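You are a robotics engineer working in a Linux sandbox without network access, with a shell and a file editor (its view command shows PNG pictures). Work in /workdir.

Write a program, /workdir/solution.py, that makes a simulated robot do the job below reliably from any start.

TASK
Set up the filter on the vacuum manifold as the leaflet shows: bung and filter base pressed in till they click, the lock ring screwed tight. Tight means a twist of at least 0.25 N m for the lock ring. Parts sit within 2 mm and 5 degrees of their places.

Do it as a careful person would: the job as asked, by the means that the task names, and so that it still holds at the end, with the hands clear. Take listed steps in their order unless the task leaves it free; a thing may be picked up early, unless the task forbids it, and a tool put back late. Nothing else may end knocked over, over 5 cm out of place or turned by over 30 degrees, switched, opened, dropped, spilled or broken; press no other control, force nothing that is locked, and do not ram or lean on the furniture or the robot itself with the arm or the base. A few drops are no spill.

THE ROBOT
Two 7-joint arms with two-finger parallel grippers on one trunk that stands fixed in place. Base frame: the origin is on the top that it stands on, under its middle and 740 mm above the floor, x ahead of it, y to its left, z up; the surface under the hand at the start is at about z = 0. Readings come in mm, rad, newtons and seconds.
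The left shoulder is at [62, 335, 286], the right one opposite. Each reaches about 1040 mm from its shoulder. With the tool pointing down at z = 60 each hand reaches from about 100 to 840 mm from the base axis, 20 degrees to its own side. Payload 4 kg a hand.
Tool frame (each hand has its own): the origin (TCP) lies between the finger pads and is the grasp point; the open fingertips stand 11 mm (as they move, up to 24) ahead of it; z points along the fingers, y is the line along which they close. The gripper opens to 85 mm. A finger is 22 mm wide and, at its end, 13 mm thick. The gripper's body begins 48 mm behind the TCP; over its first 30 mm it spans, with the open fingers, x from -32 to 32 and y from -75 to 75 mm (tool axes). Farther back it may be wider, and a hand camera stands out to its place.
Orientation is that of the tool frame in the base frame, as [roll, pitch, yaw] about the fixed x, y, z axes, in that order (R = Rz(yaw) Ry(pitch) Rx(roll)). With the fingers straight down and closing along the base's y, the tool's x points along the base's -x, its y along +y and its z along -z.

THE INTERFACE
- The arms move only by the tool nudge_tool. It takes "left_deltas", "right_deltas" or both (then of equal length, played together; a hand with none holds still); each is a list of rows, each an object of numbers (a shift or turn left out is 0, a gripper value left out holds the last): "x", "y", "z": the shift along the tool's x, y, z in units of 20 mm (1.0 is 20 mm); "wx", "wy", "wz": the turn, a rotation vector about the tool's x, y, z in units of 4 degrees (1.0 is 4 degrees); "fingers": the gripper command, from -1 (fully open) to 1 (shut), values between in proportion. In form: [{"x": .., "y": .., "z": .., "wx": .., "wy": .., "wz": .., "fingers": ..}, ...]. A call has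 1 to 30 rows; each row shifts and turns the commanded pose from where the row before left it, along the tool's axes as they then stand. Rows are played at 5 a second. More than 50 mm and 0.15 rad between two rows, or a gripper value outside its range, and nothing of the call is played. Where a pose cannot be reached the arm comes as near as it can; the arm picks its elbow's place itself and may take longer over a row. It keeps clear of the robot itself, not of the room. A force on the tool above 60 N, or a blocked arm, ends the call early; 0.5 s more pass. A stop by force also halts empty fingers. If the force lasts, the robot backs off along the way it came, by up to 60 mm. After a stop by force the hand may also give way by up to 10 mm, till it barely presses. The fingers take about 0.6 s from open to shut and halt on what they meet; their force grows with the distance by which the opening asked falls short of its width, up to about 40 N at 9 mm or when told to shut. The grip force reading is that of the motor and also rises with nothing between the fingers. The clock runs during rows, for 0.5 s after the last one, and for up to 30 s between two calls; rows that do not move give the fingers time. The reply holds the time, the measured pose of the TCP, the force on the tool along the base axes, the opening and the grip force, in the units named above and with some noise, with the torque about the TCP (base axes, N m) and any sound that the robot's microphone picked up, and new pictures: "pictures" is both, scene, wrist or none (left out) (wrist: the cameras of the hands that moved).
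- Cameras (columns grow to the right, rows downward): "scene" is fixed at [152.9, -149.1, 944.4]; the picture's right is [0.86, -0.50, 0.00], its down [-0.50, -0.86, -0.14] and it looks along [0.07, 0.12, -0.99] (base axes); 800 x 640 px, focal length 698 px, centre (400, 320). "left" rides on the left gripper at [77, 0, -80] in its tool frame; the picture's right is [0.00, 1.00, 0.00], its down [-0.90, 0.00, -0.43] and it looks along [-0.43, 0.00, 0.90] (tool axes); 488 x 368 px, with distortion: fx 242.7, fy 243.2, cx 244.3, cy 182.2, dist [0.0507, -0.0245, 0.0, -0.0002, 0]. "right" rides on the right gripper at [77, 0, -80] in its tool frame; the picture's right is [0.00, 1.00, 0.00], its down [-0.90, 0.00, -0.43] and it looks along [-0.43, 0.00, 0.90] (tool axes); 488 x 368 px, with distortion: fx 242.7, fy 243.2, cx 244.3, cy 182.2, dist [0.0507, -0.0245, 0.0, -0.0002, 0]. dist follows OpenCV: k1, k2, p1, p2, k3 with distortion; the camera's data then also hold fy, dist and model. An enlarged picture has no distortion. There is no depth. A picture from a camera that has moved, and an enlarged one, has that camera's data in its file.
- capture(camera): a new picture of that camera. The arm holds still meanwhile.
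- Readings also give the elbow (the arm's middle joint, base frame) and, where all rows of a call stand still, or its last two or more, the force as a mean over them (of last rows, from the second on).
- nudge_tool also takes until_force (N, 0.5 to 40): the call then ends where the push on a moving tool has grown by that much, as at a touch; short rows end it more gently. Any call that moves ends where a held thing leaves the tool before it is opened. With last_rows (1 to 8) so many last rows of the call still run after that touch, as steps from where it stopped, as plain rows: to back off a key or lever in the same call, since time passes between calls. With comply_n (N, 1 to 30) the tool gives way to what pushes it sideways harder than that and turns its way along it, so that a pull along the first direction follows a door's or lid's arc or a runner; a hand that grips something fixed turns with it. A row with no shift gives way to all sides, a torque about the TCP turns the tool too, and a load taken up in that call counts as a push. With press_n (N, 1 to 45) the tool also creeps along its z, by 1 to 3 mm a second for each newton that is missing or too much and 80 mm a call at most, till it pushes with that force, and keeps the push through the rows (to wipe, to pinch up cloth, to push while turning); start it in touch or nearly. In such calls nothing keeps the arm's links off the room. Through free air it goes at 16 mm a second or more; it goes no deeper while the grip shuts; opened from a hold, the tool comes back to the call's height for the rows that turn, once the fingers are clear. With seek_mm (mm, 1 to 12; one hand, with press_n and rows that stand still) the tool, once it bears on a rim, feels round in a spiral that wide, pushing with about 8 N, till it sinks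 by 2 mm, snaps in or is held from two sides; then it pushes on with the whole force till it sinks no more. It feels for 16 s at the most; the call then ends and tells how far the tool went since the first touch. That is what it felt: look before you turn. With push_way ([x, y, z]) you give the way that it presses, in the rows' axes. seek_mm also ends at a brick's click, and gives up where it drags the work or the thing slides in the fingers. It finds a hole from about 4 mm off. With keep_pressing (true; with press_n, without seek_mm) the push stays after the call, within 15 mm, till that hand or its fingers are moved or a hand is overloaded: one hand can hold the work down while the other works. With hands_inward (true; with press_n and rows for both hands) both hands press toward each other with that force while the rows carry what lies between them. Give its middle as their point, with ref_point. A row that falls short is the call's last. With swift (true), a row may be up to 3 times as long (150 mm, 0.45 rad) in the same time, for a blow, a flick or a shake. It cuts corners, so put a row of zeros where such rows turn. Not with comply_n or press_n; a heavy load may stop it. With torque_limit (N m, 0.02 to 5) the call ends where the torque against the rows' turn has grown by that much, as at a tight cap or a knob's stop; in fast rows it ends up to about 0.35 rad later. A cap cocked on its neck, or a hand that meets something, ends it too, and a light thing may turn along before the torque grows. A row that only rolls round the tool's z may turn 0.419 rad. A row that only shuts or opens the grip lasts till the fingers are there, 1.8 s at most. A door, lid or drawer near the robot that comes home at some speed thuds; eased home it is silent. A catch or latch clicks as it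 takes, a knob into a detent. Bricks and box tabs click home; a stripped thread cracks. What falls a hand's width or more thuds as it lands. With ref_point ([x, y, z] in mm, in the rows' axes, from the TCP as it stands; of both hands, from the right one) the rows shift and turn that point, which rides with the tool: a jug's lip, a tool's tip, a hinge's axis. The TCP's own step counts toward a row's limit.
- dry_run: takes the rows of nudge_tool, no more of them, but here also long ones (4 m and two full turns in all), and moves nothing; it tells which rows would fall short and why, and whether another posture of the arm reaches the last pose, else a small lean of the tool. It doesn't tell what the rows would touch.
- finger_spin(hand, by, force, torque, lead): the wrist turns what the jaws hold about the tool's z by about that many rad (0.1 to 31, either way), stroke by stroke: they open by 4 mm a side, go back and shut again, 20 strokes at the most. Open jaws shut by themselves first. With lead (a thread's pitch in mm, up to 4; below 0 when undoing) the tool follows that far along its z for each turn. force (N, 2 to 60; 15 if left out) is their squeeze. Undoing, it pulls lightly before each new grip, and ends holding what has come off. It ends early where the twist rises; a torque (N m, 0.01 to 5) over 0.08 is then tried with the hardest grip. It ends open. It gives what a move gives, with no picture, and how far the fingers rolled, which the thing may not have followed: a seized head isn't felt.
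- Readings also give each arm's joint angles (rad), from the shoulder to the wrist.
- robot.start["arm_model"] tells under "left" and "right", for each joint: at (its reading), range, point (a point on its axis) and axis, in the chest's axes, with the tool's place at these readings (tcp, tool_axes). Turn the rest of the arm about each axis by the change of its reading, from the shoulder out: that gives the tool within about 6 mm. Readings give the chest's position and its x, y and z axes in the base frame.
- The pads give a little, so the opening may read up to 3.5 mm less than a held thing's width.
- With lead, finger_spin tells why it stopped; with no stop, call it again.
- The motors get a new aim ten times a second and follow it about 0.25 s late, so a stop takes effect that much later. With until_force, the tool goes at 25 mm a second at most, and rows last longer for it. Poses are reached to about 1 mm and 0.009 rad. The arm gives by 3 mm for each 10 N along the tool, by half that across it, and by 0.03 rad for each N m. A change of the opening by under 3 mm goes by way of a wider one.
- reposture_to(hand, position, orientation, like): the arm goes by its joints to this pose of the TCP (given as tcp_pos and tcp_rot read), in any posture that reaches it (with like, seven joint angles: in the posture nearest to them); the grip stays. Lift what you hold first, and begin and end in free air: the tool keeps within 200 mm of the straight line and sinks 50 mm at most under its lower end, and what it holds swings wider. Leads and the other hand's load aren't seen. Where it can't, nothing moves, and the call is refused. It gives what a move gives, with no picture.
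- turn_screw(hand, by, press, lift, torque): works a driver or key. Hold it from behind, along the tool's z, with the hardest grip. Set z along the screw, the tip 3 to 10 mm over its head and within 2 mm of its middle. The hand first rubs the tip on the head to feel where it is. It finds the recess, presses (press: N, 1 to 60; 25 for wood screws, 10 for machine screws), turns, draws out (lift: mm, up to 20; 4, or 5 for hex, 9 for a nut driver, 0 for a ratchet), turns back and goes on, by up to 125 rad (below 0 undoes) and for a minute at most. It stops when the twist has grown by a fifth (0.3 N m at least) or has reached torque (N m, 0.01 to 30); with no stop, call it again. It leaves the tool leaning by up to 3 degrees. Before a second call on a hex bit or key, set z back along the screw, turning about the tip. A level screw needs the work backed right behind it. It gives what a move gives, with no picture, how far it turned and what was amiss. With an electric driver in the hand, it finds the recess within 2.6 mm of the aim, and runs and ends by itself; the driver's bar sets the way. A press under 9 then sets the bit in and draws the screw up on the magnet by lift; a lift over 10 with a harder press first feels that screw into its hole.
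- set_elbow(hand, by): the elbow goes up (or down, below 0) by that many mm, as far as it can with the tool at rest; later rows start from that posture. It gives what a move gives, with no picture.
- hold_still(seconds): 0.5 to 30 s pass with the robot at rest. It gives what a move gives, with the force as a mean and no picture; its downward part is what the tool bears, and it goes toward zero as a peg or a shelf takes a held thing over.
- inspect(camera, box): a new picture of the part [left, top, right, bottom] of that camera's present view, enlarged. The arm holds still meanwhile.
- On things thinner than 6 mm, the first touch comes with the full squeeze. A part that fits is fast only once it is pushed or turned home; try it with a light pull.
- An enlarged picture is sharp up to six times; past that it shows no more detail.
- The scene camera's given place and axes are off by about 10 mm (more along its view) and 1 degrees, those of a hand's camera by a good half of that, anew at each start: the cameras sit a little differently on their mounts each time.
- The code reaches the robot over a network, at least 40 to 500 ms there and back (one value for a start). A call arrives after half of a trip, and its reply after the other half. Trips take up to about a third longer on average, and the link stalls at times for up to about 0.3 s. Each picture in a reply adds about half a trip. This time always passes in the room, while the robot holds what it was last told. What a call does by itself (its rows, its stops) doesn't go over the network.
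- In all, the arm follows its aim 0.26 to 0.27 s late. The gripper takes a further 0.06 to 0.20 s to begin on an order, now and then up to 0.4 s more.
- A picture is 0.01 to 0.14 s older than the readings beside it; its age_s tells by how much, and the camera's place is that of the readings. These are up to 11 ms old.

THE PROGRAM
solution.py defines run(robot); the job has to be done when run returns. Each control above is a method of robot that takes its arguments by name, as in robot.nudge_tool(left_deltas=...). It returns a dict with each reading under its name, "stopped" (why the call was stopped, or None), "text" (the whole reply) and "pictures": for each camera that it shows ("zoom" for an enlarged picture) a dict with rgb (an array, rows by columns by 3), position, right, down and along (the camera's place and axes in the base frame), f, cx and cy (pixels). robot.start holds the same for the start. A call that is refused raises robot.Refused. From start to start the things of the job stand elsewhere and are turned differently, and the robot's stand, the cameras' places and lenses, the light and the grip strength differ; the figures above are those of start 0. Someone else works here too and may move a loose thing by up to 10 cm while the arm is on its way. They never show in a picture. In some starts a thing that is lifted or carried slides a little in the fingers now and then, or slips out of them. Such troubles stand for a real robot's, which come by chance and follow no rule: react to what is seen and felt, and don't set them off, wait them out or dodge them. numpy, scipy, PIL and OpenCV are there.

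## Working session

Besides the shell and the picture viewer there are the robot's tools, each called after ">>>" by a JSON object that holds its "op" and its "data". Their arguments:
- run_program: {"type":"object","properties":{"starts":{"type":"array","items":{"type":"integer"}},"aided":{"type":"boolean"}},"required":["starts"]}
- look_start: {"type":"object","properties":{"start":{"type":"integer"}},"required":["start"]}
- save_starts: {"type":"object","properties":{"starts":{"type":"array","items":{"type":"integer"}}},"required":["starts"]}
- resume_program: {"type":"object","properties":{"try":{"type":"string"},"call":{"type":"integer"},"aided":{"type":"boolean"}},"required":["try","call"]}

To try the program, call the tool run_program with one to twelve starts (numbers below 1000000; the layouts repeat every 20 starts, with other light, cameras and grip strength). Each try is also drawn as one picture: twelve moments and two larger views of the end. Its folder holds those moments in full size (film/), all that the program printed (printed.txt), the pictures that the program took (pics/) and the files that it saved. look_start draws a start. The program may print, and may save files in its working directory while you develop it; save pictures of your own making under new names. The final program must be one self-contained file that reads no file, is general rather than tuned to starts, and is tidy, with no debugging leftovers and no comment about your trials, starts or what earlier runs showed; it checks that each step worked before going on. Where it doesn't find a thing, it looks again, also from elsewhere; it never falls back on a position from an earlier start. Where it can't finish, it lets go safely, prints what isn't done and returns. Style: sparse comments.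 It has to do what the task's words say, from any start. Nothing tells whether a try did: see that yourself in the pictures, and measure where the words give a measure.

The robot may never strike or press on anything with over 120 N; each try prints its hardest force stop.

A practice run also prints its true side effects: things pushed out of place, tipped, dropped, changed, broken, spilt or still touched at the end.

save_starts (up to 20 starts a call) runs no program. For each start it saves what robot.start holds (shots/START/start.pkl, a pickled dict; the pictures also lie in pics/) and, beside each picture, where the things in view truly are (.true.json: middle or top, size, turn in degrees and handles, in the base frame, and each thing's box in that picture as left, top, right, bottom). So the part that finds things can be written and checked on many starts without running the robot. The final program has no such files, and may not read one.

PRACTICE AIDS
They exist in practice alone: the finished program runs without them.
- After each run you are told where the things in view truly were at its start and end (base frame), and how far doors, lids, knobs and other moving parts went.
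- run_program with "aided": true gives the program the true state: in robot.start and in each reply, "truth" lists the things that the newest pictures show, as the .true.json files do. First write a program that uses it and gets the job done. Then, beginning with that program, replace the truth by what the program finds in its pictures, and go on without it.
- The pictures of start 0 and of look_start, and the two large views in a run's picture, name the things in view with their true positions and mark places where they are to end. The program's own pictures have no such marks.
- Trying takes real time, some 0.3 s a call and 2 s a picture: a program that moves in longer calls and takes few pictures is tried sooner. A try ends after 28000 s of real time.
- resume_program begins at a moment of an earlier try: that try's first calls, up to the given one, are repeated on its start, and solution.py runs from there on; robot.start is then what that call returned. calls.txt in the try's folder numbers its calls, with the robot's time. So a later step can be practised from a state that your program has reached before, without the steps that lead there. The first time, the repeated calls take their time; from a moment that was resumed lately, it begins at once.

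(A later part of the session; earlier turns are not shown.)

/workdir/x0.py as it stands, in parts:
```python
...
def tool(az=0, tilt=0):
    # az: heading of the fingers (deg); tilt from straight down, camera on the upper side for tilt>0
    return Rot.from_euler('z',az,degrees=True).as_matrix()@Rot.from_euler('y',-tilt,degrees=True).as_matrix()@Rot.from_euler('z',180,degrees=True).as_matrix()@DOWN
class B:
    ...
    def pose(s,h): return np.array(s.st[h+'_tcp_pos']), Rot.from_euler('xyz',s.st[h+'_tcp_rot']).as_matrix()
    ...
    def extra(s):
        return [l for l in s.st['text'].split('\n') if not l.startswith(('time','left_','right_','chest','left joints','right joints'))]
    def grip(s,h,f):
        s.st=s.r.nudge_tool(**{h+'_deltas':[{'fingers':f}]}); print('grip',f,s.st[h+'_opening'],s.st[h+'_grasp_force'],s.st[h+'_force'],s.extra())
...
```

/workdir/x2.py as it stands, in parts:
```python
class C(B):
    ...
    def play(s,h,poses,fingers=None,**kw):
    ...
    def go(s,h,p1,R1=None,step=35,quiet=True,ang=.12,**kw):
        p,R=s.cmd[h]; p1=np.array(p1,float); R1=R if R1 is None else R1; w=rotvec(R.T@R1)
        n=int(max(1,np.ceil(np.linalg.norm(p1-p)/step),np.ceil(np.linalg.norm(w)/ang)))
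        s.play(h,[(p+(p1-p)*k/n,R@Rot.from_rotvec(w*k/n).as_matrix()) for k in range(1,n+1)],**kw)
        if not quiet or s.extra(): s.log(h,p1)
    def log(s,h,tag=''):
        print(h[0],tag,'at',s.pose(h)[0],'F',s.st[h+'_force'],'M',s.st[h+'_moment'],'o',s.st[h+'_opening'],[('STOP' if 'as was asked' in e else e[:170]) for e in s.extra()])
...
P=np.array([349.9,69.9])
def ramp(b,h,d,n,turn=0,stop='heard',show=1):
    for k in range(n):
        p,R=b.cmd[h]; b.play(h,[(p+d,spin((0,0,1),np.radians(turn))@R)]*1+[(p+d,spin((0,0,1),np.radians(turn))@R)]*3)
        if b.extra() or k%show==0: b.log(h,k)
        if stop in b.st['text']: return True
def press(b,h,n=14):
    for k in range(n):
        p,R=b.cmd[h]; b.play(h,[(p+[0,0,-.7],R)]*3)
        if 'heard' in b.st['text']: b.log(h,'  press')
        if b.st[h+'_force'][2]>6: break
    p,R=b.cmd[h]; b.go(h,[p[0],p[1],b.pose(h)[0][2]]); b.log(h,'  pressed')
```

>>> {"op": "resume_program", "data": {"try": "015_start36", "call": 34, "aided": true}}

```text
start 36: the program ran to its end; ended at 110 s after 33 calls; force stops 0; side effects: mf holder is still touched; picture: runs/016_start36/film.png
truly, at the start (base frame, mm): sintered filter disc middle [312.0, -151.0, 42.0], turned -64.0 degrees; filter funnel middle [344.0, 217.0, 43.0], turned -66.0 degrees; rubber bung middle [208.0, 183.0, 15.0], turned -78.0 degrees; filter base middle [246.0, 10.0, 36.0], turned -27.0 degrees; lock ring middle [428.0, 13.0, 11.0], turned 68.0 degrees; filter parts stand middle [343.0, -136.0, 19.0], turned -64.0 degrees; clear case cover middle [422.0, 465.0, 52.0], turned -90.0 degrees; test vial middle [295.0, 420.0, 31.0], turned -90.0 degrees; filter leaflet middle [588.0, 73.0, 133.0], turned -91.0 degrees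; black vial cap middle [235.0, 420.0, 7.0], turned -90.0 degrees; test vial middle [295.0, 490.0, 31.0], turned -90.0 degrees; black vial cap middle [235.0, 490.0, 7.0], turned -90.0 degrees; test vial middle [295.0, 560.0, 31.0], turned -90.0 degrees
truly, at the end (base frame, mm): sintered filter disc middle [312.0, -151.0, 42.0], turned -64.0 degrees; filter funnel middle [344.0, 217.0, 43.0], turned -66.0 degrees; rubber bung middle [350.0, 70.0, 63.0], turned -74.0 degrees; filter base middle [350.0, 70.0, 90.0], turned -28.0 degrees; lock ring middle [428.0, 13.0, 11.0], turned 68.0 degrees; filter leaflet middle [588.0, 73.0, 133.0], turned -91.0 degrees; filter parts stand middle [343.0, -136.0, 19.0], turned -64.0 degrees; clear case cover middle [422.0, 465.0, 52.0], turned -90.0 degrees; test vial middle [295.0, 420.0, 31.0], turned -90.0 degrees; test vial middle [295.0, 490.0, 31.0], turned -90.0 degrees; test vial middle [295.0, 560.0, 31.0], turned -90.0 degrees; black vial cap middle [235.0, 420.0, 7.0], turned -90.0 degrees; black vial cap middle [235.0, 490.0, 7.0], turned -90.0 degrees; black vial cap middle [235.0, 560.0, 7.0], turned -90.0 degrees; test kit case middle [350.0, 740.0, 16.0], turned -90.0 degrees
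0.0, -2.0, 5.1] M [-0.08, 0.01, -0.02] o 47.1 []
r 7 at [350.2  69.3 126.1] F [-0.1, -1.5, 5.5] M [-0.07, 0.04, -0.02] o 47.1 []
r 8 at [350.   69.7 125.9] F [-0.7, -2.0, 5.7] M [-0.02, 0.1, 0.05] o 47.1 []
r 9 at [350.3  69.6 125.9] F [-0.6, 0.6, 5.2] M [0.01, 0.0, 0.03] o 47.1 []
r 10 at [350.3  69.4 125.9] F [1.0, -0.8, 4.6] M [-0.03, -0.03, 0.0] o 47.1 []
r 11 at [350.2  69.4 125.9] F [0.5, -1.3, 3.8] M [-0.04, 0.02, 0.05] o 47.1 []
r 12 at [350.1  69.4 126. ] F [1.2, -0.2, 3.3] M [0.0, 0.0, 0.04] o 47.1 []
r 13 at [350.3  69.5 125.9] F [-1.0, -0.5, 4.3] M [-0.07, 0.07, 0.03] o 47.1 []
r 14 at [350.3  69.6 125.9] F [0.5, -0.4, 4.2] M [-0.05, 0.06, 0.0] o 47.1 []
r 15 at [350.2  69.6 125.9] F [0.4, -0.7, 4.0] M [-0.02, 0.01, 0.02] o 47.1 []
r 16 at [350.1  69.6 125.9] F [0.9, -1.0, 4.3] M [-0.05, 0.03, 0.01] o 47.1 []
r 17 at [350.1  69.6 125.9] F [0.4, -0.6, 4.8] M [-0.05, 0.04, 0.05] o 47.1 []
r 18 at [350.1  69.6 126. ] F [1.6, -0.3, 5.4] M [-0.04, 0.02, 0.02] o 47.1 []
r 19 at [350.   69.6 126. ] F [1.2, -0.4, 4.2] M [-0.04, 0.02, 0.06] o 47.1 []
[('sintered filter disc', [312.0, -151.0, 42.0], 0, [38.0, 46.0], -64.0), ('filter funnel', [344.0, 217.0, 43.0], 0, [0.0, 85.0], -66.0), ('rubber bung', [350.0, 70.0, 63.0], 0, [48.0, 78.0], -102.0), ('filter base', [350.0, 70.0, 90.0], 0, [54.0, 126.0], -58.0), ('lock ring', [428.0, 13.0, 11.0], 0, [0.0, 21.0], 68.0)]
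back
r 0 at [349.8  70.1 126. ] F [-0.6, 0.8, 4.4] M [-0.03, 0.05, 0.01] o 47.1 []
r 1 at [349.5  70.2 126.1] F [-0.8, 1.0, 4.7] M [-0.05, 0.07, 0.01] o 47.1 []
r 2 at [349.4  70.1 126.1] F [-0.7, 1.2, 4.4] M [-0.02, 0.02, -0.02] o 47.1 []
r 3 at [349.4  70.2 126. ] F [-1.6, 0.5, 5.1] M [-0.1, 0.1, -0.05] o 47.1 []
r 4 at [349.2  70.2 126.1] F [-1.4, 1.4, 5.1] M [-0.01, 0.12, -0.02] o 47.1 []
r 5 at [349.6  70.4 126. ] F [-0.9, -0.2, 4.6] M [0.04, 0.08, 0.0] o 47.1 []
r 6 at [349.6  70.3 126. ] F [0.0, 1.1, 3.1] M [-0.03, -0.02, -0.04] o 47.1 []
r 7 at [349.8  70.5 126. ] F [0.5, 0.6, 2.7] M [-0.02, -0.01, -0.02] o 47.1 []
r 8 at [350.   70.5 126. ] F [-0.2, -0.1, 2.3] M [-0.01, 0.04, -0.03] o 47.1 []
r 9 at [350.   70.4 126. ] F [0.0, 1.9, 3.4] M [0.01, 0.01, 0.01] o 47.1 []
[('sintered filter disc', [312.0, -151.0, 42.0], 0, [38.0, 46.0], -64.0), ('filter funnel', [344.0, 217.0, 43.0], 0, [0.0, 85.0], -66.0), ('rubber bung', [350.0, 70.0, 63.0], 0, [48.0, 78.0], -74.0), ('filter base', [350.0, 70.0, 90.0], 0, [54.0, 126.0], -28.0), ('lock ring', [428.0, 13.0, 11.0], 0, [0.0, 21.0], 68.0)]
```

```bash
cd /workdir; cat > e1.py <<'E'
def zs(b,h):
    r=b.r.capture(camera=h); print('   ',[(t['name'],t['centre'],t['tilt'],t['foot_top_z']) for t in r['truth'] if t['name'] in('filter base','rubber bung')])
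def setf(b,h,F,n=10):
    for k in range(n):
        e=np.array(b.st[h+'_force'])-F
        if k and np.abs(e).max()<.7: break
        p,R=b.cmd[h]; b.play(h,[(p+np.clip(e*[.12,.12,.3],-.7,.7),R)]*4)
        if b.extra(): b.log(h,'setf')
    b.log(h,'set')
def run(robot):
    b=C(robot); h='right'
    for F,d in ((5,[.2,0,0]),(15,[0,.2,0]),(2,[-.2,0,0])):
        print('== press',F); setf(b,h,[0,0,F],16); p0,R0=b.cmd[h]
        if ramp(b,h,np.array(d),25): 
            zs(b,h)
            b.go(h,[*p0[:2],135],R0,step=2); b.log(h,'lifted'); zs(b,h)
            b.go(h,[*p0[:2],128],R0,step=2); press(b,h)
        else: b.go(h,p0,R0,step=1)
E
cat x0.py x1.py x2.py e1.py > solution.py
```

```text
(no output)
```

>>> {"op": "resume_program", "data": {"try": "015_start36", "call": 34, "aided": true}}

```text
start 36: the program ran to its end; ended at 238 s after 112 calls; force stops 0; side effects: mf holder is still touched; picture: runs/017_start36/film.png
truly, at the start (base frame, mm): sintered filter disc middle [312.0, -151.0, 42.0], turned -64.0 degrees; filter funnel middle [344.0, 217.0, 43.0], turned -66.0 degrees; rubber bung middle [208.0, 183.0, 15.0], turned -78.0 degrees; filter base middle [246.0, 10.0, 36.0], turned -27.0 degrees; lock ring middle [428.0, 13.0, 11.0], turned 68.0 degrees; filter parts stand middle [343.0, -136.0, 19.0], turned -64.0 degrees; clear case cover middle [422.0, 465.0, 52.0], turned -90.0 degrees; test vial middle [295.0, 420.0, 31.0], turned -90.0 degrees; filter leaflet middle [588.0, 73.0, 133.0], turned -91.0 degrees; black vial cap middle [235.0, 420.0, 7.0], turned -90.0 degrees; test vial middle [295.0, 490.0, 31.0], turned -90.0 degrees; black vial cap middle [235.0, 490.0, 7.0], turned -90.0 degrees; test vial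 middle [295.0, 560.0, 31.0], turned -90.0 degrees
truly, at the end (base frame, mm): sintered filter disc middle [312.0, -151.0, 42.0], turned -64.0 degrees; filter funnel middle [344.0, 217.0, 43.0], turned -66.0 degrees; rubber bung middle [349.0, 70.0, 63.0], turned -78.0 degrees; filter base middle [349.0, 70.0, 90.0], turned -28.0 degrees; lock ring middle [428.0, 13.0, 11.0], turned 68.0 degrees; filter parts stand middle [343.0, -136.0, 19.0], turned -64.0 degrees; filter leaflet middle [588.0, 73.0, 133.0], turned -91.0 degrees; clear case cover middle [422.0, 465.0, 52.0], turned -90.0 degrees; test vial middle [295.0, 420.0, 31.0], turned -90.0 degrees; test vial middle [295.0, 490.0, 31.0], turned -90.0 degrees; test vial middle [295.0, 560.0, 31.0], turned -90.0 degrees; black vial cap middle [235.0, 420.0, 7.0], turned -90.0 degrees; black vial cap middle [235.0, 490.0, 7.0], turned -90.0 degrees; black vial cap middle [235.0, 560.0, 7.0], turned -90.0 degrees; test kit case middle [350.0, 740.0, 16.0], turned -90.0 degrees
1.  126.1] F [-1.8, -6.7, 16.1] M [-0.23, 0.06, 0.0] o 47.1 []
r 20 at [350.2  71.  126.1] F [-1.6, -6.8, 16.6] M [-0.21, 0.11, 0.02] o 47.1 []
r 21 at [350.1  71.1 126.1] F [0.5, -7.5, 17.2] M [-0.14, 0.07, -0.02] o 47.1 []
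r 22 at [350.   71.1 126.1] F [-0.3, -6.9, 16.5] M [-0.17, 0.11, -0.02] o 47.1 []
r 23 at [350.1  71.1 126.1] F [-1.8, -7.4, 16.7] M [-0.16, 0.06, -0.02] o 47.1 []
r 24 at [350.   71.3 126.1] F [-0.6, -7.0, 16.9] M [-0.22, 0.08, -0.02] o 47.1 []
== press 2
r set at [350.   70.5 126.1] F [0.4, -0.6, 2.9] M [0.06, 0.01, 0.0] o 47.1 []
r 0 at [350.   70.5 126.1] F [0.6, 0.5, 3.2] M [0.02, 0.03, -0.02] o 47.1 []
r 1 at [349.5  70.  126.1] F [1.1, 1.4, 2.3] M [0.1, -0.06, -0.03] o 47.1 []
r 2 at [349.5  70.1 126. ] F [1.9, 0.5, 4.6] M [0.03, 0.01, -0.04] o 47.1 []
r 3 at [349.3  70.2 126. ] F [2.6, 0.6, 4.3] M [0.07, -0.07, 0.01] o 47.1 []
r 4 at [349.3  70.2 126. ] F [1.8, 0.5, 4.7] M [0.02, -0.07, -0.01] o 47.1 []
r 5 at [349.2  70.1 126. ] F [1.6, 0.9, 2.9] M [0.02, -0.07, 0.01] o 47.1 []
r 6 at [349.2  70.1 126. ] F [2.5, 0.8, 2.3] M [0.05, -0.1, -0.02] o 47.1 []
r 7 at [349.2  70.1 126. ] F [1.8, 0.3, 2.3] M [0.03, -0.12, -0.01] o 47.1 []
r 8 at [349.2  70.1 126. ] F [2.6, -0.2, 3.6] M [0.04, -0.13, -0.02] o 47.1 []
r 9 at [348.9  69.8 126.1] F [3.9, 2.3, 2.5] M [0.14, -0.23, -0.03] o 47.1 []
r 10 at [348.9  69.8 126.1] F [3.2, 2.6, 2.7] M [0.09, -0.18, 0.02] o 47.1 []
r 11 at [348.9  69.9 126.1] F [3.7, 2.0, 1.4] M [0.07, -0.18, 0.0] o 47.1 []
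r 12 at [348.9  69.9 126. ] F [3.5, 1.4, 1.7] M [0.08, -0.21, 0.02] o 47.1 []
r 13 at [348.9  69.9 126.1] F [4.0, 2.0, 1.9] M [0.06, -0.21, 0.02] o 47.1 []
r 14 at [348.9  69.9 126.1] F [3.9, 1.1, 2.3] M [0.1, -0.15, 0.01] o 47.1 []
r 15 at [348.7  69.9 126.2] F [4.9, 1.4, 2.5] M [0.08, -0.25, -0.01] o 47.1 []
r 16 at [348.7  69.9 126.2] F [4.5, 0.9, 2.1] M [0.1, -0.28, -0.03] o 47.1 []
r 17 at [348.7  69.9 126.2] F [3.7, 0.9, 1.3] M [0.05, -0.24, 0.02] o 47.1 []
r 18 at [348.7  69.9 126.2] F [5.5, 2.0, 2.4] M [0.05, -0.22, 0.0] o 47.1 []
r 19 at [348.7  69.9 126.2] F [5.0, 1.3, 1.5] M [0.06, -0.21, 0.0] o 47.1 []
r 20 at [348.4  69.9 126.3] F [5.4, 1.9, 1.0] M [0.1, -0.29, 0.01] o 47.1 []
r 21 at [348.4  69.9 126.3] F [6.0, 1.5, 1.5] M [0.08, -0.33, -0.02] o 47.1 []
r 22 at [348.4  69.9 126.3] F [5.6, 1.3, 2.1] M [0.09, -0.32, 0.0] o 47.1 []
r 23 at [348.4  69.9 126.3] F [6.8, 1.5, 1.3] M [0.11, -0.31, 0.0] o 47.1 []
r 24 at [348.4  69.9 126.3] F [6.1, 1.1, 1.9] M [0.12, -0.36, 0.02] o 47.1 []
```

```bash
cd /workdir; cat $(ls -d runs/* | tail -1)/printed.txt | cut -c1-200
```

```text
== press 5
r setf at [350.   69.8 126.3] F [-0.7, 0.6, 4.3] M [-0.03, 0.06, -0.02] o 47.1 ['heard: pop']
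r set at [350.   69.8 126.2] F [0.3, -0.2, 5.3] M [-0.05, 0.04, -0.01] o 47.1 []
r 0 at [350.1  69.9 126.2] F [-0.4, 0.1, 5.0] M [-0.03, 0.06, 0.03] o 47.1 []
r 1 at [350.1  69.9 126.2] F [-0.1, -0.5, 4.1] M [-0.03, 0.08, -0.01] o 47.1 []
r 2 at [350.1  70.1 126.2] F [-1.0, -3.0, 6.3] M [-0.09, 0.07, 0.02] o 47.1 []
r 3 at [350.2  70.1 126.2] F [-1.2, -2.8, 7.4] M [-0.09, 0.06, 0.02] o 47.1 []
r 4 at [350.2  70.  126.2] F [-2.6, -2.1, 7.3] M [-0.04, 0.11, 0.0] o 47.1 []
r 5 at [350.3  70.1 126.2] F [-1.7, -0.7, 6.3] M [-0.06, 0.05, -0.02] o 47.1 []
r 6 at [350.3  70.1 126.2] F [-1.6, -0.7, 6.8] M [-0.06, 0.11, 0.02] o 47.1 []
r 7 at [350.3  70.1 126.2] F [-2.6, -0.9, 7.3] M [-0.08, 0.05, 0.0] o 47.1 []
r 8 at [350.3  70.1 126.2] F [-0.7, -1.0, 5.2] M [-0.06, 0.05, -0.01] o 47.1 []
r 9 at [350.5  70.1 126.2] F [-2.2, 0.1, 6.1] M [-0.03, 0.1, -0.01] o 47.1 []
r 10 at [350.5  70.1 126.2] F [-3.3, -1.3, 4.8] M [-0.03, 0.1, 0.0] o 47.1 []
r 11 at [350.6  70.1 126.2] F [-2.3, -0.3, 5.6] M [-0.03, 0.08, 0.0] o 47.1 []
r 12 at [350.6  70.1 126.2] F [-4.0, -0.5, 6.2] M [-0.07, 0.08, -0.01] o 47.1 []
r 13 at [350.6  70.1 126.2] F [-2.6, -0.4, 5.8] M [-0.03, 0.09, 0.0] o 47.1 []
r 14 at [350.7  70.2 126.2] F [-3.5, -0.4, 5.3] M [-0.03, 0.09, -0.02] o 47.1 []
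r 15 at [350.8  70.2 126.2] F [-3.5, -1.0, 5.9] M [-0.04, 0.09, 0.0] o 47.1 []
r 16 at [351.   70.2 126.3] F [-3.7, -0.6, 5.5] M [0.0, 0.15, 0.0] o 47.1 []
r 17 at [351.   70.2 126.3] F [-3.3, -1.4, 6.3] M [-0.02, 0.17, -0.02] o 47.1 []
r 18 at [351.   70.2 126.3] F [-4.1, 0.4, 5.4] M [-0.01, 0.15, -0.02] o 47.1 []
r 19 at [351.   70.2 126.3] F [-4.1, 0.1, 5.7] M [-0.03, 0.2, -0.03] o 47.1 []
r 20 at [351.   70.2 126.3] F [-3.9, -0.3, 5.7] M [-0.06, 0.17, 0.01] o 47.1 []
r 21 at [351.3  70.3 126.3] F [-6.6, -1.2, 6.6] M [-0.04, 0.24, -0.01] o 47.1 []
r 22 at [351.4  70.5 126.3] F [-7.1, -3.2, 7.3] M [-0.07, 0.27, -0.04] o 47.1 []
r 23 at [351.4  70.5 126.3] F [-6.0, -2.5, 7.0] M [-0.1, 0.24, -0.02] o 47.1 []
r 24 at [351.4  70.5 126.3] F [-5.4, -2.2, 6.5] M [-0.1, 0.27, 0.01] o 47.1 []
== press 15
r set at [350.5  70.3 126.2] F [0.0, -0.5, 15.1] M [-0.14, 0.17, 0.02] o 47.1 []
r 0 at [350.5  70.3 126.2] F [0.5, -0.4, 13.8] M [-0.11, 0.15, 0.02] o 47.1 []
r 1 at [350.5  70.3 126.1] F [-0.1, -0.5, 14.1] M [-0.14, 0.17, 0.02] o 47.1 []
r 2 at [350.5  70.4 126.1] F [-0.2, -2.4, 14.6] M [-0.13, 0.13, 0.0] o 47.1 []
r 3 at [350.5  70.4 126.1] F [0.5, -1.8, 16.0] M [-0.13, 0.17, -0.02] o 47.1 []
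r 4 at [350.5  70.4 126.1] F [0.1, -2.3, 15.1] M [-0.13, 0.13, -0.01] o 47.1 []
r 5 at [350.5  70.4 126.1] F [-0.9, -1.8, 15.6] M [-0.1, 0.14, -0.01] o 47.1 []
r 6 at [350.5  70.5 126.1] F [-1.1, -4.3, 15.8] M [-0.13, 0.13, 0.05] o 47.1 []
r 7 at [350.5  70.6 126.1] F [-1.4, -3.5, 15.8] M [-0.15, 0.12, 0.02] o 47.1 []
r 8 at [350.5  70.6 126.1] F [-1.4, -3.2, 16.9] M [-0.12, 0.11, -0.02] o 47.1 []
r 9 at [350.5  70.7 126.1] F [-0.7, -5.3, 16.0] M [-0.11, 0.12, 0.02] o 47.1 []
r 10 at [350.4  70.7 126.1] F [0.8, -3.4, 14.8] M [-0.13, 0.14, 0.01] o 47.1 []
r 11 at [350.4  70.8 126.1] F [-1.2, -5.6, 16.8] M [-0.15, 0.1, -0.04] o 47.1 []
r 12 at [350.4  70.8 126.1] F [-1.5, -4.6, 17.0] M [-0.1, 0.12, -0.04] o 47.1 []
r 13 at [350.4  70.8 126.1] F [-0.8, -4.6, 15.9] M [-0.13, 0.13, 0.0] o 47.1 []
r 14 at [350.4  70.8 126.1] F [-0.3, -4.8, 15.7] M [-0.1, 0.12, 0.0] o 47.1 []
r 15 at [350.4  70.9 126.1] F [-1.9, -5.3, 15.8] M [-0.12, 0.1, -0.02] o 47.1 []
r 16 at [350.3  70.9 126.1] F [-1.5, -5.1, 15.9] M [-0.13, 0.08, -0.02] o 47.1 []
r 17 at [350.2  70.9 126.1] F [-0.2, -4.9, 16.8] M [-0.15, 0.12, -0.02] o 47.1 []
r 18 at [350.2  70.9 126.1] F [0.5, -4.6, 15.2] M [-0.13, 0.07, 0.01] o 47.1 []
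r 19 at [350.2  71.  126.1] F [-1.8, -6.7, 16.1] M [-0.23, 0.06, 0.0] o 47.1 []
r 20 at [350.2  71.  126.1] F [-1.6, -6.8, 16.6] M [-0.21, 0.11, 0.02] o 47.1 []
r 21 at [350.1  71.1 126.1] F [0.5, -7.5, 17.2] M [-0.14, 0.07, -0.02] o 47.1 []
r 22 at [350.   71.1 126.1] F [-0.3, -6.9, 16.5] M [-0.17, 0.11, -0.02] o 47.1 []
r 23 at [350.1  71.1 126.1] F [-1.8, -7.4, 16.7] M [-0.16, 0.06, -0.02] o 47.1 []
r 24 at [350.   71.3 126.1] F [-0.6, -7.0, 16.9] M [-0.22, 0.08, -0.02] o 47.1 []
== press 2
r set at [350.   70.5 126.1] F [0.4, -0.6, 2.9] M [0.06, 0.01, 0.0] o 47.1 []
r 0 at [350.   70.5 126.1] F [0.6, 0.5, 3.2] M [0.02, 0.03, -0.02] o 47.1 []
r 1 at [349.5  70.  126.1] F [1.1, 1.4, 2.3] M [0.1, -0.06, -0.03] o 47.1 []
r 2 at [349.5  70.1 126. ] F [1.9, 0.5, 4.6] M [0.03, 0.01, -0.04] o 47.1 []
r 3 at [349.3  70.2 126. ] F [2.6, 0.6, 4.3] M [0.07, -0.07, 0.01] o 47.1 []
r 4 at [349.3  70.2 126. ] F [1.8, 0.5, 4.7] M [0.02, -0.07, -0.01] o 47.1 []
r 5 at [349.2  70.1 126. ] F [1.6, 0.9, 2.9] M [0.02, -0.07, 0.01] o 47.1 []
r 6 at [349.2  70.1 126. ] F [2.5, 0.8, 2.3] M [0.05, -0.1, -0.02] o 47.1 []
r 7 at [349.2  70.1 126. ] F [1.8, 0.3, 2.3] M [0.03, -0.12, -0.01] o 47.1 []
r 8 at [349.2  70.1 126. ] F [2.6, -0.2, 3.6] M [0.04, -0.13, -0.02] o 47.1 []
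r 9 at [348.9  69.8 126.1] F [3.9, 2.3, 2.5] M [0.14, -0.23, -0.03] o 47.1 []
r 10 at [348.9  69.8 126.1] F [3.2, 2.6, 2.7] M [0.09, -0.18, 0.02] o 47.1 []
r 11 at [348.9  69.9 126.1] F [3.7, 2.0, 1.4] M [0.07, -0.18, 0.0] o 47.1 []
r 12 at [348.9  69.9 126. ] F [3.5, 1.4, 1.7] M [0.08, -0.21, 0.02] o 47.1 []
r 13 at [348.9  69.9 126.1] F [4.0, 2.0, 1.9] M [0.06, -0.21, 0.02] o 47.1 []
r 14 at [348.9  69.9 126.1] F [3.9, 1.1, 2.3] M [0.1, -0.15, 0.01] o 47.1 []
r 15 at [348.7  69.9 126.2] F [4.9, 1.4, 2.5] M [0.08, -0.25, -0.01] o 47.1 []
r 16 at [348.7  69.9 126.2] F [4.5, 0.9, 2.1] M [0.1, -0.28, -0.03] o 47.1 []
r 17 at [348.7  69.9 126.2] F [3.7, 0.9, 1.3] M [0.05, -0.24, 0.02] o 47.1 []
r 18 at [348.7  69.9 126.2] F [5.5, 2.0, 2.4] M [0.05, -0.22, 0.0] o 47.1 []
r 19 at [348.7  69.9 126.2] F [5.0, 1.3, 1.5] M [0.06, -0.21, 0.0] o 47.1 []
r 20 at [348.4  69.9 126.3] F [5.4, 1.9, 1.0] M [0.1, -0.29, 0.01] o 47.1 []
r 21 at [348.4  69.9 126.3] F [6.0, 1.5, 1.5] M [0.08, -0.33, -0.02] o 47.1 []
r 22 at [348.4  69.9 126.3] F [5.6, 1.3, 2.1] M [0.09, -0.32, 0.0] o 47.1 []
r 23 at [348.4  69.9 126.3] F [6.8, 1.5, 1.3] M [0.11, -0.31, 0.0] o 47.1 []
r 24 at [348.4  69.9 126.3] F [6.1, 1.1, 1.9] M [0.12, -0.36, 0.02] o 47.1 []
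```

```bash
cd /workdir; head -30 runs/016_start36/printed.txt | cut -c1-200; for r in 011 012 013 014; do echo == $r; grep -n -B2 -A1 'heard' runs/${r}_start16/printed.txt | cut -c1-170 | head -60; done
```

```text
r start at [350.1  70.  126.3] F [0.3, -0.8, 4.7] M [-0.04, 0.06, 0.0] o 47.1 []
time: 60.4
left_tcp_pos: [330.0, 450.0, 349.9]
left_tcp_rot: [-3.138, 0.0, -2.358]
left_force: [-1.0, -0.7, 0.7]
left_mean force: [0.09, -0.32, -0.12]
left_moment: [0.0, 0.02, 0.01]
left_opening: 85.4
left_grasp_force: 0.0
left_joint angles: [0.841, -0.161, 1.112, 1.784, 0.143, 1.431, 2.602]
left_elbow: [23.8, 382.0, 700.4]
right_tcp_pos: [350.1, 70.0, 126.3]
right_tcp_rot: [-3.138, 0.0, 2.096]
right_force: [0.3, -0.8, 4.7]
right_mean force: [-0.21, -0.55, 4.67]
right_moment: [-0.04, 0.06, 0.0]
right_opening: 47.1
right_grasp_force: 29.0
right_joint angles: [0.918, 0.625, -0.035, 1.602, 0.026, 0.918, 1.134]
right_elbow: [213.6, -137.8, 625.4]
right joints allow a turn about the tool's z of: [5.061, -2.793]
chest position: [-0.1, 0.2, 285.8]
chest axes: [[1.0, 0.0, 0.0001], [0.0, 1.0, 0.0], [-0.0001, 0.0, 1.0]]
r up1 at [350.   69.7 126.3] F [-0.5, 1.1, 2.5] M [0.01, 0.03, -0.02] o 47.1 ['heard: pop']
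twist
r 0 at [350.3  69.6 126.3] F [-0.4, 0.7, 3.3] M [-0.05, 0.03, -0.02] o 47.1 []
r 1 at [350.5  69.5 126.2] F [-0.2, 0.2, 2.9] M [-0.01, 0.03, 0.02] o 47.1 []
r 2 at [350.6  69.6 126.1] F [-0.1, 0.2, 4.9] M [-0.01, 0.04, 0.05] o 47.1 []
r 3 at [350.6  69.6 126.1] F [0.7, -0.8, 4.5] M [-0.02, 0.03, 0.03] o 47.1 []
r 4 at [350.6  69.5 126.1] F [0.7, -1.1, 4.9] M [-0.02, 0.02, 0.02] o 47.1 []
== 011
13-   z 92.5 [349.8  69.6  92.8] [-0.1, 0.4, -1.0]
14-   z 91.0 [350.2  69.8  91.9] [-0.2, 0.2, 0.5]
15:r [349.9  69.9  89.5] at [350.4  69.5  90.8] F [0.4, -1.3, 1.6] M [-0.03, 0.02, 0.01] o 32.7 ['heard: snap']
16-   z 88.0 [350.4  69.5  90.8] [-1.0, -1.7, 4.7]
--
28-   z 70.0 [350.1  69.9  88.7] [-6.8, -10.8, 35.9]
29-[('sintered filter disc', [312.0, -151.0, 42.0], 0, [38.0, 46.0], -64.0), ('filter funnel', [344.0, 217.0, 43.0], 0, [0.0, 85.0], -66.0), ('rubber bung', [350.0, 70.0,
30:grip -0.3 55.5 0.0 [-0.3, -0.2, 0.5] ['heard: pop']
31-[('sintered filter disc', [312.0, -151.0, 42.0], 0, [38.0, 46.0], -64.0), ('filter funnel', [344.0, 217.0, 43.0], 0, [0.0, 85.0], -66.0), ('rubber bung', [350.0, 70.0,
--
45-   z 129.0 [349.7  69.8 129.1] [0.4, -0.4, -1.1]
46-   z 127.5 [349.7  70.1 128.3] [-0.2, 0.4, 0.0]
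47:r [349.9  69.9 126. ] at [349.8  70.2 128.2] F [0.4, -1.1, 2.4] M [-0.03, 0.01, 0.0] o 46.9 ['heard: snap']
48:r [349.9  69.9 124.5] at [350.1  70.  127.3] F [-0.7, -1.1, 4.3] M [-0.03, 0.06, -0.01] o 46.9 ['heard: snap']
49-   z 123.0 [350.1  70.  127.3] [-1.0, -1.2, 5.5]
--
52-   z 118.5 [350.1  70.  127.3] [-2.0, -4.7, 16.5]
53-   z 117.0 [350.1  70.  127.3] [-2.8, -4.8, 18.1]
54:r [349.9  69.9 115.5] at [350.2  70.1 127. ] F [-3.1, -5.1, 20.8] M [-0.16, 0.16, -0.01] o 46.9 ['heard: pop']
55-   z 114.0 [350.2  69.9 126.2] [-3.6, -4.2, 22.1]
== 012
2-repo right [300.  70. 280.] dt 5.0 err [ 0.4  0.2 -0.3] q [ 1.03  0.4   0.    1.44 -0.    1.3   1.07] dq [-0.03  0.   -0.04 -0.01  0.01  0.01 -0.01] []
3-grip 1 33.5 20.9 [0.1, 0.4, 0.2] []
4:r [349.9  69.9  80. ] at [350.4  69.3  90.6] F [-0.2, 1.0, -0.2] M [-0.08, -0.03, -0.07] o 33.5 ['heard: snap', "stopped in row 11 (right hand): the force on the tool c
5-r [349.9  69.9  90.6] at [350.4  69.3  90.6] F [1.5, -2.2, 0.7] M [-0.08, 0.09, -0.04] o 33.5 []
6-r [349.9  69.9  92.6] at [350.4  69.4  90.6] F [3.0, -0.4, -2.9] M [-0.12, 0.04, -0.06] o 33.5 []
7-r [349.9  69.9  94.6] at [350.4  69.3  90.6] F [3.2, -0.3, -6.8] M [-0.09, 0.02, -0.03] o 33.5 []
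8:r [349.9  69.9  96.6] at [349.9  69.8  96.3] F [1.1, -1.5, -1.2] M [-0.03, -0.03, 0.02] o 33.5 ['heard: pop']
9-r [349.9  69.9  98.6] at [349.6  70.1  97.5] F [1.8, -2.7, -0.9] M [-0.09, -0.06, 0.03] o 33.5 []
--
13-r [349.9  69.9 110.6] at [349.   70.6 110.4] F [-0.3, 0.2, -0.3] M [0.02, 0.01, 0.0] o 33.5 []
14-r [349.9  69.9 115.6] at [349.2  70.2 115.5] F [0.2, -0.4, -0.9] M [-0.01, 0.01, 0.01] o 33.5 []
15:r [349.9  69.9  80. ] at [350.2  69.4  90.5] F [0.3, -2.9, -1.1] M [0.0, -0.04, -0.06] o 33.5 ['heard: snap', "stopped in row 11 (right hand): the force on the tool ch
16-grip -0.3 55.2 0.1 [-0.3, -0.6, 0.3] []
17-grip 1 47.0 20.6 [0.4, -0.5, -0.3] []
18:r [349.9  69.9 115. ] at [349.2  71.1 127.1] F [0.5, -0.6, 1.3] M [0.03, -0.03, -0.01] o 47.0 ['heard: snap, pop', "stopped in row 12 (right hand): the force on the to
19-r [349.9  69.9 127.1] at [349.2  70.2 126.9] F [0.4, -0.5, -0.2] M [0.01, 0.01, -0.02] o 47.0 []
== 013
8-r 4 at [349.8  69.8  91.8] F [0.4, 0.5, 1.8] M [-0.01, 0.0, -0.01] o 32.8 []
9-r 5 at [349.8  69.8  91.8] F [-0.2, 0.3, 2.7] M [-0.01, -0.02, 0.02] o 32.8 []
10:r 6 at [350.2  69.8  90.8] F [-0.4, -0.5, 2.0] M [0.04, 0.06, -0.01] o 32.8 ['heard: snap']
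11-grip -0.3 55.2 0.0 [0.3, -0.5, -0.1] []
--
18-r 5 at [349.6  70.1 127.3] F [-0.2, 0.4, 1.8] M [-0.01, 0.04, 0.02] o 46.7 []
19-r 6 at [349.6  70.1 127.2] F [-0.5, -0.1, 2.4] M [-0.02, 0.02, 0.02] o 46.7 []
20:r 7 at [349.5  70.3 126.3] F [-0.1, 1.2, 2.5] M [0.03, -0.03, -0.01] o 46.7 ['heard: snap']
21-r [349.9  69.9 126.3] at [349.5  70.3 126.3] F [0.1, -0.3, 0.3] M [-0.01, -0.03, 0.01] o 46.7 []
22-lateral
23-r 0 at [349.5  70.3 126.3] F [0.1, 0.4, 0.0] M [-0.04, 0.0, 0.02] o 46.7 []
24:r 1 at [350.4  70.1 126.5] F [-1.6, 0.8, -2.1] M [0.02, 0.09, 0.03] o 46.7 ['heard: pop']
25-r [349.9  69.9 126.3] at [350.3  70.2 126.4] F [-1.0, 0.4, -1.1] M [-0.02, 0.05, 0.03] o 46.7 []
== 014
2-repo right [300.  70. 280.] dt 5.1 err [ 0.1 -0.3 -0.2] q [ 1.03  0.4   0.    1.44 -0.    1.3   1.07] dq [-0.04  0.   -0.07 -0.    0.03  0.   -0.02] []
3-grip 1 33.0 21.3 [0.2, -0.1, 0.0] []
4:r   press at [350.1  69.7  90.7] F [1.0, -0.3, 3.7] M [0.01, 0.03, 0.01] o 32.8 ['heard: snap']
5-r   pressed at [350.1  69.7  90.7] F [0.6, 0.9, -2.2] M [0.05, -0.04, -0.02] o 32.8 []
--
28-r   pressed at [350.   69.7  90.7] F [0.7, 0.1, -2.2] M [0.03, -0.02, -0.05] o 32.8 []
29-up 5
30:r [349.9  69.9  95.7] at [349.8  70.   96.6] F [0.1, 0.7, -0.5] M [0.02, 0.01, 0.0] o 32.8 ['heard: pop']
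31:r   press at [350.1  69.7  90.6] F [0.3, 0.6, 3.2] M [-0.01, 0.04, 0.01] o 32.8 ['heard: snap']
32-r   pressed at [350.1  69.7  90.6] F [-0.2, 0.6, 1.0] M [0.02, 0.04, 0.03] o 32.8 []
33-up 8
34:r [349.9  69.9  98.7] at [350.   69.2  99.6] F [0.1, -0.7, -1.0] M [-0.02, 0.0, -0.04] o 32.8 ['heard: pop']
35:r   press at [350.3  69.7  90.7] F [-1.0, 0.0, 2.8] M [-0.01, 0.0, -0.04] o 32.8 ['heard: snap']
36-r   pressed at [350.3  69.7  90.7] F [1.1, 0.5, 0.9] M [0.0, 0.0, 0.02] o 32.8 []
37-grip -0.3 55.0 0.1 [1.4, -0.3, -0.4] []
38-grip 1 47.0 20.8 [-0.8, 0.6, 0.4] []
39:r [349.9  69.9 260. ] at [350.2  69.6 259.8] F [0.2, 0.4, 0.7] M [-0.03, 0.02, 0.02] o 0.1 ['heard: thud', 'stopped in row 4 (right hand): the held thing left the tool
40-r   pressed at [349.5  70.2 118.4] F [-0.1, 0.2, -0.5] M [-0.01, -0.03, 0.01] o 0.1 []
```

```bash
cd /workdir; cat > e1.py <<'E'
def zs(b,h):
    r=b.r.capture(camera=h); print('   ',[(t['name'],t['centre'],t['tilt'],t['foot_top_z'],t['yaw']) for t in r['truth'] if t['name'] in('filter base','rubber bung')])
def run(robot):
    b=C(robot); h='right'; b.log(h,'start')
    for k in range(4):
        b.st=robot.hold_still(seconds=2); b.log(h,'still'); print(b.st['right_mean force'])
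    zs(b,h)
    b.go(h,[*P,134],step=2); b.log(h,'lifted'); zs(b,h)
    b.go(h,[*P,129],step=2)
    for k in range(12):
        p,R=b.cmd[h]; b.play(h,[(p+[0,0,-.5],R)]*3); b.log(h,'press')
    for k in range(3):
        b.st=robot.hold_still(seconds=2); b.log(h,'still')
    print('twist'); ramp(b,h,[0,0,0],10,-1); zs(b,h)
E
cat x0.py x1.py x2.py e1.py > solution.py
```

```text
(no output)
```

>>> {"op": "resume_program", "data": {"try": "015_start36", "call": 34, "aided": true}}

```text
start 36: the program ran to its end; ended at 116 s after 34 calls; force stops 0; side effects: mf holder is still touched; picture: runs/018_start36/film.png
truly, at the start (base frame, mm): sintered filter disc middle [312.0, -151.0, 42.0], turned -64.0 degrees; filter funnel middle [344.0, 217.0, 43.0], turned -66.0 degrees; rubber bung middle [208.0, 183.0, 15.0], turned -78.0 degrees; filter base middle [246.0, 10.0, 36.0], turned -27.0 degrees; lock ring middle [428.0, 13.0, 11.0], turned 68.0 degrees; filter parts stand middle [343.0, -136.0, 19.0], turned -64.0 degrees; clear case cover middle [422.0, 465.0, 52.0], turned -90.0 degrees; test vial middle [295.0, 420.0, 31.0], turned -90.0 degrees; filter leaflet middle [588.0, 73.0, 133.0], turned -91.0 degrees; black vial cap middle [235.0, 420.0, 7.0], turned -90.0 degrees; test vial middle [295.0, 490.0, 31.0], turned -90.0 degrees; black vial cap middle [235.0, 490.0, 7.0], turned -90.0 degrees; test vial middle [295.0, 560.0, 31.0], turned -90.0 degrees
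truly, at the end (base frame, mm): sintered filter disc middle [312.0, -151.0, 42.0], turned -64.0 degrees; filter funnel middle [344.0, 217.0, 43.0], turned -66.0 degrees; rubber bung middle [350.0, 70.0, 63.0], turned -81.0 degrees; filter base middle [350.0, 70.0, 90.0], turned -38.0 degrees; lock ring middle [428.0, 13.0, 11.0], turned 68.0 degrees; filter leaflet middle [588.0, 73.0, 133.0], turned -91.0 degrees; filter parts stand middle [343.0, -136.0, 19.0], turned -64.0 degrees; clear case cover middle [422.0, 465.0, 52.0], turned -90.0 degrees; test vial middle [295.0, 420.0, 31.0], turned -90.0 degrees; test vial middle [295.0, 490.0, 31.0], turned -90.0 degrees; test vial middle [295.0, 560.0, 31.0], turned -90.0 degrees; black vial cap middle [235.0, 420.0, 7.0], turned -90.0 degrees; black vial cap middle [235.0, 490.0, 7.0], turned -90.0 degrees; black vial cap middle [235.0, 560.0, 7.0], turned -90.0 degrees; test kit case middle [350.0, 740.0, 16.0], turned -90.0 degrees
 [349.9  69.9 134. ] at [349.5  69.5 131.2] F [0.3, 0.2, -1.5] M [0.06, 0.02, 0.0] o 47.1 ['heard: pop']
r lifted at [349.5  69.5 131.2] F [0.3, 0.2, -1.5] M [0.06, 0.02, 0.0] o 47.1 ['heard: pop']
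    [('rubber bung', [350.0, 70.0, 68.0], 0, [53.0, 83.0], -78.0), ('filter base', [350.0, 69.0, 95.0], 0, [59.0, 131.0], -28.0)]
r press at [349.3  69.9 126.7] F [0.5, -0.2, 0.9] M [0.01, 0.02, -0.01] o 47.1 []
r press at [349.3  69.6 126.1] F [-0.4, 0.6, 3.5] M [0.01, 0.06, -0.03] o 47.1 []
r press at [349.3  69.6 126.1] F [0.2, 0.5, 3.1] M [0.0, 0.03, 0.01] o 47.1 []
r press at [349.4  69.7 126.1] F [-0.5, -0.2, 4.0] M [-0.03, 0.09, 0.0] o 47.1 []
r press at [349.4  69.7 126.1] F [-0.5, -1.7, 7.6] M [-0.04, 0.08, 0.01] o 47.1 []
r press at [349.4  69.7 126.1] F [-0.6, -0.9, 6.5] M [-0.06, 0.1, -0.03] o 47.1 []
r press at [349.4  69.8 126.1] F [-0.7, -0.8, 8.2] M [-0.08, 0.08, 0.04] o 47.1 []
r press at [349.4  69.8 126.1] F [-1.4, -1.5, 8.2] M [-0.09, 0.05, 0.01] o 47.1 []
r press at [349.4  69.8 126.1] F [-1.0, -1.8, 10.4] M [-0.07, 0.09, 0.0] o 47.1 []
r press at [349.5  69.8 126.1] F [-1.7, -2.3, 12.5] M [-0.09, 0.12, 0.0] o 47.1 []
r press at [349.5  69.8 126.1] F [-1.5, -2.6, 12.6] M [-0.1, 0.12, 0.01] o 47.1 []
r press at [349.5  69.9 126.1] F [-2.7, -2.4, 12.0] M [-0.14, 0.1, -0.02] o 47.1 []
r still at [349.5  69.9 126.1] F [-1.6, -2.1, 12.4] M [-0.12, 0.11, 0.01] o 47.1 []
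r still at [349.5  70.  126.1] F [-2.4, -1.8, 13.0] M [-0.09, 0.09, 0.01] o 47.1 []
r still at [349.6  70.  126.1] F [-1.0, -2.1, 11.5] M [-0.07, 0.09, -0.02] o 47.1 []
twist
r 0 at [349.6  69.9 126.1] F [-1.6, -0.7, 12.0] M [-0.13, 0.1, 0.06] o 47.1 []
r 1 at [349.6  69.9 126.1] F [-1.2, -0.7, 11.3] M [-0.11, 0.1, 0.02] o 47.1 []
r 2 at [349.7  70.  126.1] F [-0.9, -2.6, 13.1] M [-0.14, 0.06, 0.05] o 47.1 []
r 3 at [349.7  70.1 126.1] F [-2.0, -2.5, 12.4] M [-0.08, 0.1, 0.02] o 47.1 []
r 4 at [349.7  70.  126.1] F [-1.0, -2.2, 12.4] M [-0.13, 0.09, 0.04] o 47.1 []
r 5 at [349.7  70.  126.1] F [-2.3, -0.5, 11.5] M [-0.13, 0.1, 0.05] o 47.1 []
r 6 at [349.7  69.9 126.1] F [-0.5, -0.7, 12.0] M [-0.19, 0.1, 0.02] o 47.1 []
r 7 at [349.9  70.  126.2] F [-1.6, -0.7, 11.8] M [-0.14, 0.13, 0.05] o 47.1 []
r 8 at [349.9  70.  126.2] F [0.3, -1.0, 11.1] M [-0.15, 0.11, 0.05] o 47.1 []
r 9 at [349.9  69.9 126.2] F [0.4, -1.4, 11.9] M [-0.16, 0.15, 0.02] o 47.1 []
    [('rubber bung', [350.0, 70.0, 63.0], 0, [48.0, 78.0], -81.0), ('filter base', [350.0, 70.0, 90.0], 0, [54.0, 126.0], -38.0)]
```

```bash
cd /workdir; cat $(ls -d runs/* | tail -1)/printed.txt | cut -c1-200 | head -20
```

```text
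r start at [350.1  70.  126.3] F [0.3, -0.8, 4.7] M [-0.04, 0.06, 0.0] o 47.1 []
r still at [350.1  70.  126.3] F [-0.8, -0.6, 4.8] M [-0.05, 0.06, 0.0] o 47.1 []
[-0.48, -0.55, 4.88]
r still at [350.1  70.  126.3] F [0.4, -1.0, 5.7] M [-0.06, 0.08, 0.02] o 47.1 []
[-0.34, -0.55, 4.72]
r still at [350.1  70.  126.3] F [-0.3, -0.5, 4.6] M [-0.04, 0.06, 0.05] o 47.1 []
[-0.5, -0.51, 4.88]
r still at [350.1  70.  126.3] F [-0.3, -0.4, 5.2] M [-0.04, 0.08, 0.05] o 47.1 []
[-0.42, -0.63, 4.84]
    [('rubber bung', [350.0, 70.0, 63.0], 0, [48.0, 78.0], -78.0), ('filter base', [350.0, 70.0, 90.0], 0, [54.0, 126.0], -28.0)]
r [349.9  69.9 134. ] at [349.5  69.5 131.2] F [0.3, 0.2, -1.5] M [0.06, 0.02, 0.0] o 47.1 ['heard: pop']
r lifted at [349.5  69.5 131.2] F [0.3, 0.2, -1.5] M [0.06, 0.02, 0.0] o 47.1 ['heard: pop']
    [('rubber bung', [350.0, 70.0, 68.0], 0, [53.0, 83.0], -78.0), ('filter base', [350.0, 69.0, 95.0], 0, [59.0, 131.0], -28.0)]
r press at [349.3  69.9 126.7] F [0.5, -0.2, 0.9] M [0.01, 0.02, -0.01] o 47.1 []
r press at [349.3  69.6 126.1] F [-0.4, 0.6, 3.5] M [0.01, 0.06, -0.03] o 47.1 []
r press at [349.3  69.6 126.1] F [0.2, 0.5, 3.1] M [0.0, 0.03, 0.01] o 47.1 []
r press at [349.4  69.7 126.1] F [-0.5, -0.2, 4.0] M [-0.03, 0.09, 0.0] o 47.1 []
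r press at [349.4  69.7 126.1] F [-0.5, -1.7, 7.6] M [-0.04, 0.08, 0.01] o 47.1 []
r press at [349.4  69.7 126.1] F [-0.6, -0.9, 6.5] M [-0.06, 0.1, -0.03] o 47.1 []
r press at [349.4  69.8 126.1] F [-0.7, -0.8, 8.2] M [-0.08, 0.08, 0.04] o 47.1 []
```

```bash
cd /workdir; cat >> x2.py <<'E'
def zs(b,h):
    r=b.r.capture(camera=h); print('   ',[(t['name'][-6:],t['centre'],t['tilt'],t['foot_top_z'],t['yaw']) for t in r['truth'] if t['name'] in('filter base','rubber bung','lock ring','filter funnel','sintered filter disc')])
def lg(s,h,tag=''):
    print(h[0],tag,'at',s.pose(h)[0],'F',s.st.get(h+'_mean force',s.st[h+'_force']),'M',s.st[h+'_moment'],'o',s.st[h+'_opening'],s.st[h+'_grasp_force'],[('STOP' if 'as was asked' in e else e[:170]) for e in s.extra() if 'joints allow' not in e])
C.log=lg
def ex(s): return [l for l in s.st['text'].split('\n') if not l.startswith(('time','left_','right_','chest','left joints','right joints'))]
C.extra=ex
op=lambda w:1-2*w/85
E
cat > e1.py <<'E'
def run(robot):
    b=C(robot); h='right'; b.log(h,'start')
    b.grip(h,op(60)); b.go(h,[*P,165]); zs(b,h); b.grip(h,op(27)); b.go(h,[*P,153],step=3)
    for k in range(20):
        p,R=b.cmd[h]; b.play(h,[(p+[0,0,-.5],R)]*4); b.log(h,'press')
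        if 'snap' in b.st['text']: break
    b.go(h,[*P,165],step=3); zs(b,h); b.log(h,'clear'); b.grip(h,1)
    # poke from the side with the shut fingers
    d=np.array([-1.,0,0]); R=tool(180,0); b.go(h,[P[0]-45,P[1],165],R); b.go(h,[P[0]-45,P[1],138]); b.go(h,[P[0]-36,P[1],138],step=3)
    ramp(b,h,[.25,0,0],30); zs(b,h)
E
cat x0.py x1.py x2.py e1.py > solution.py
```

```text
(no output)
```

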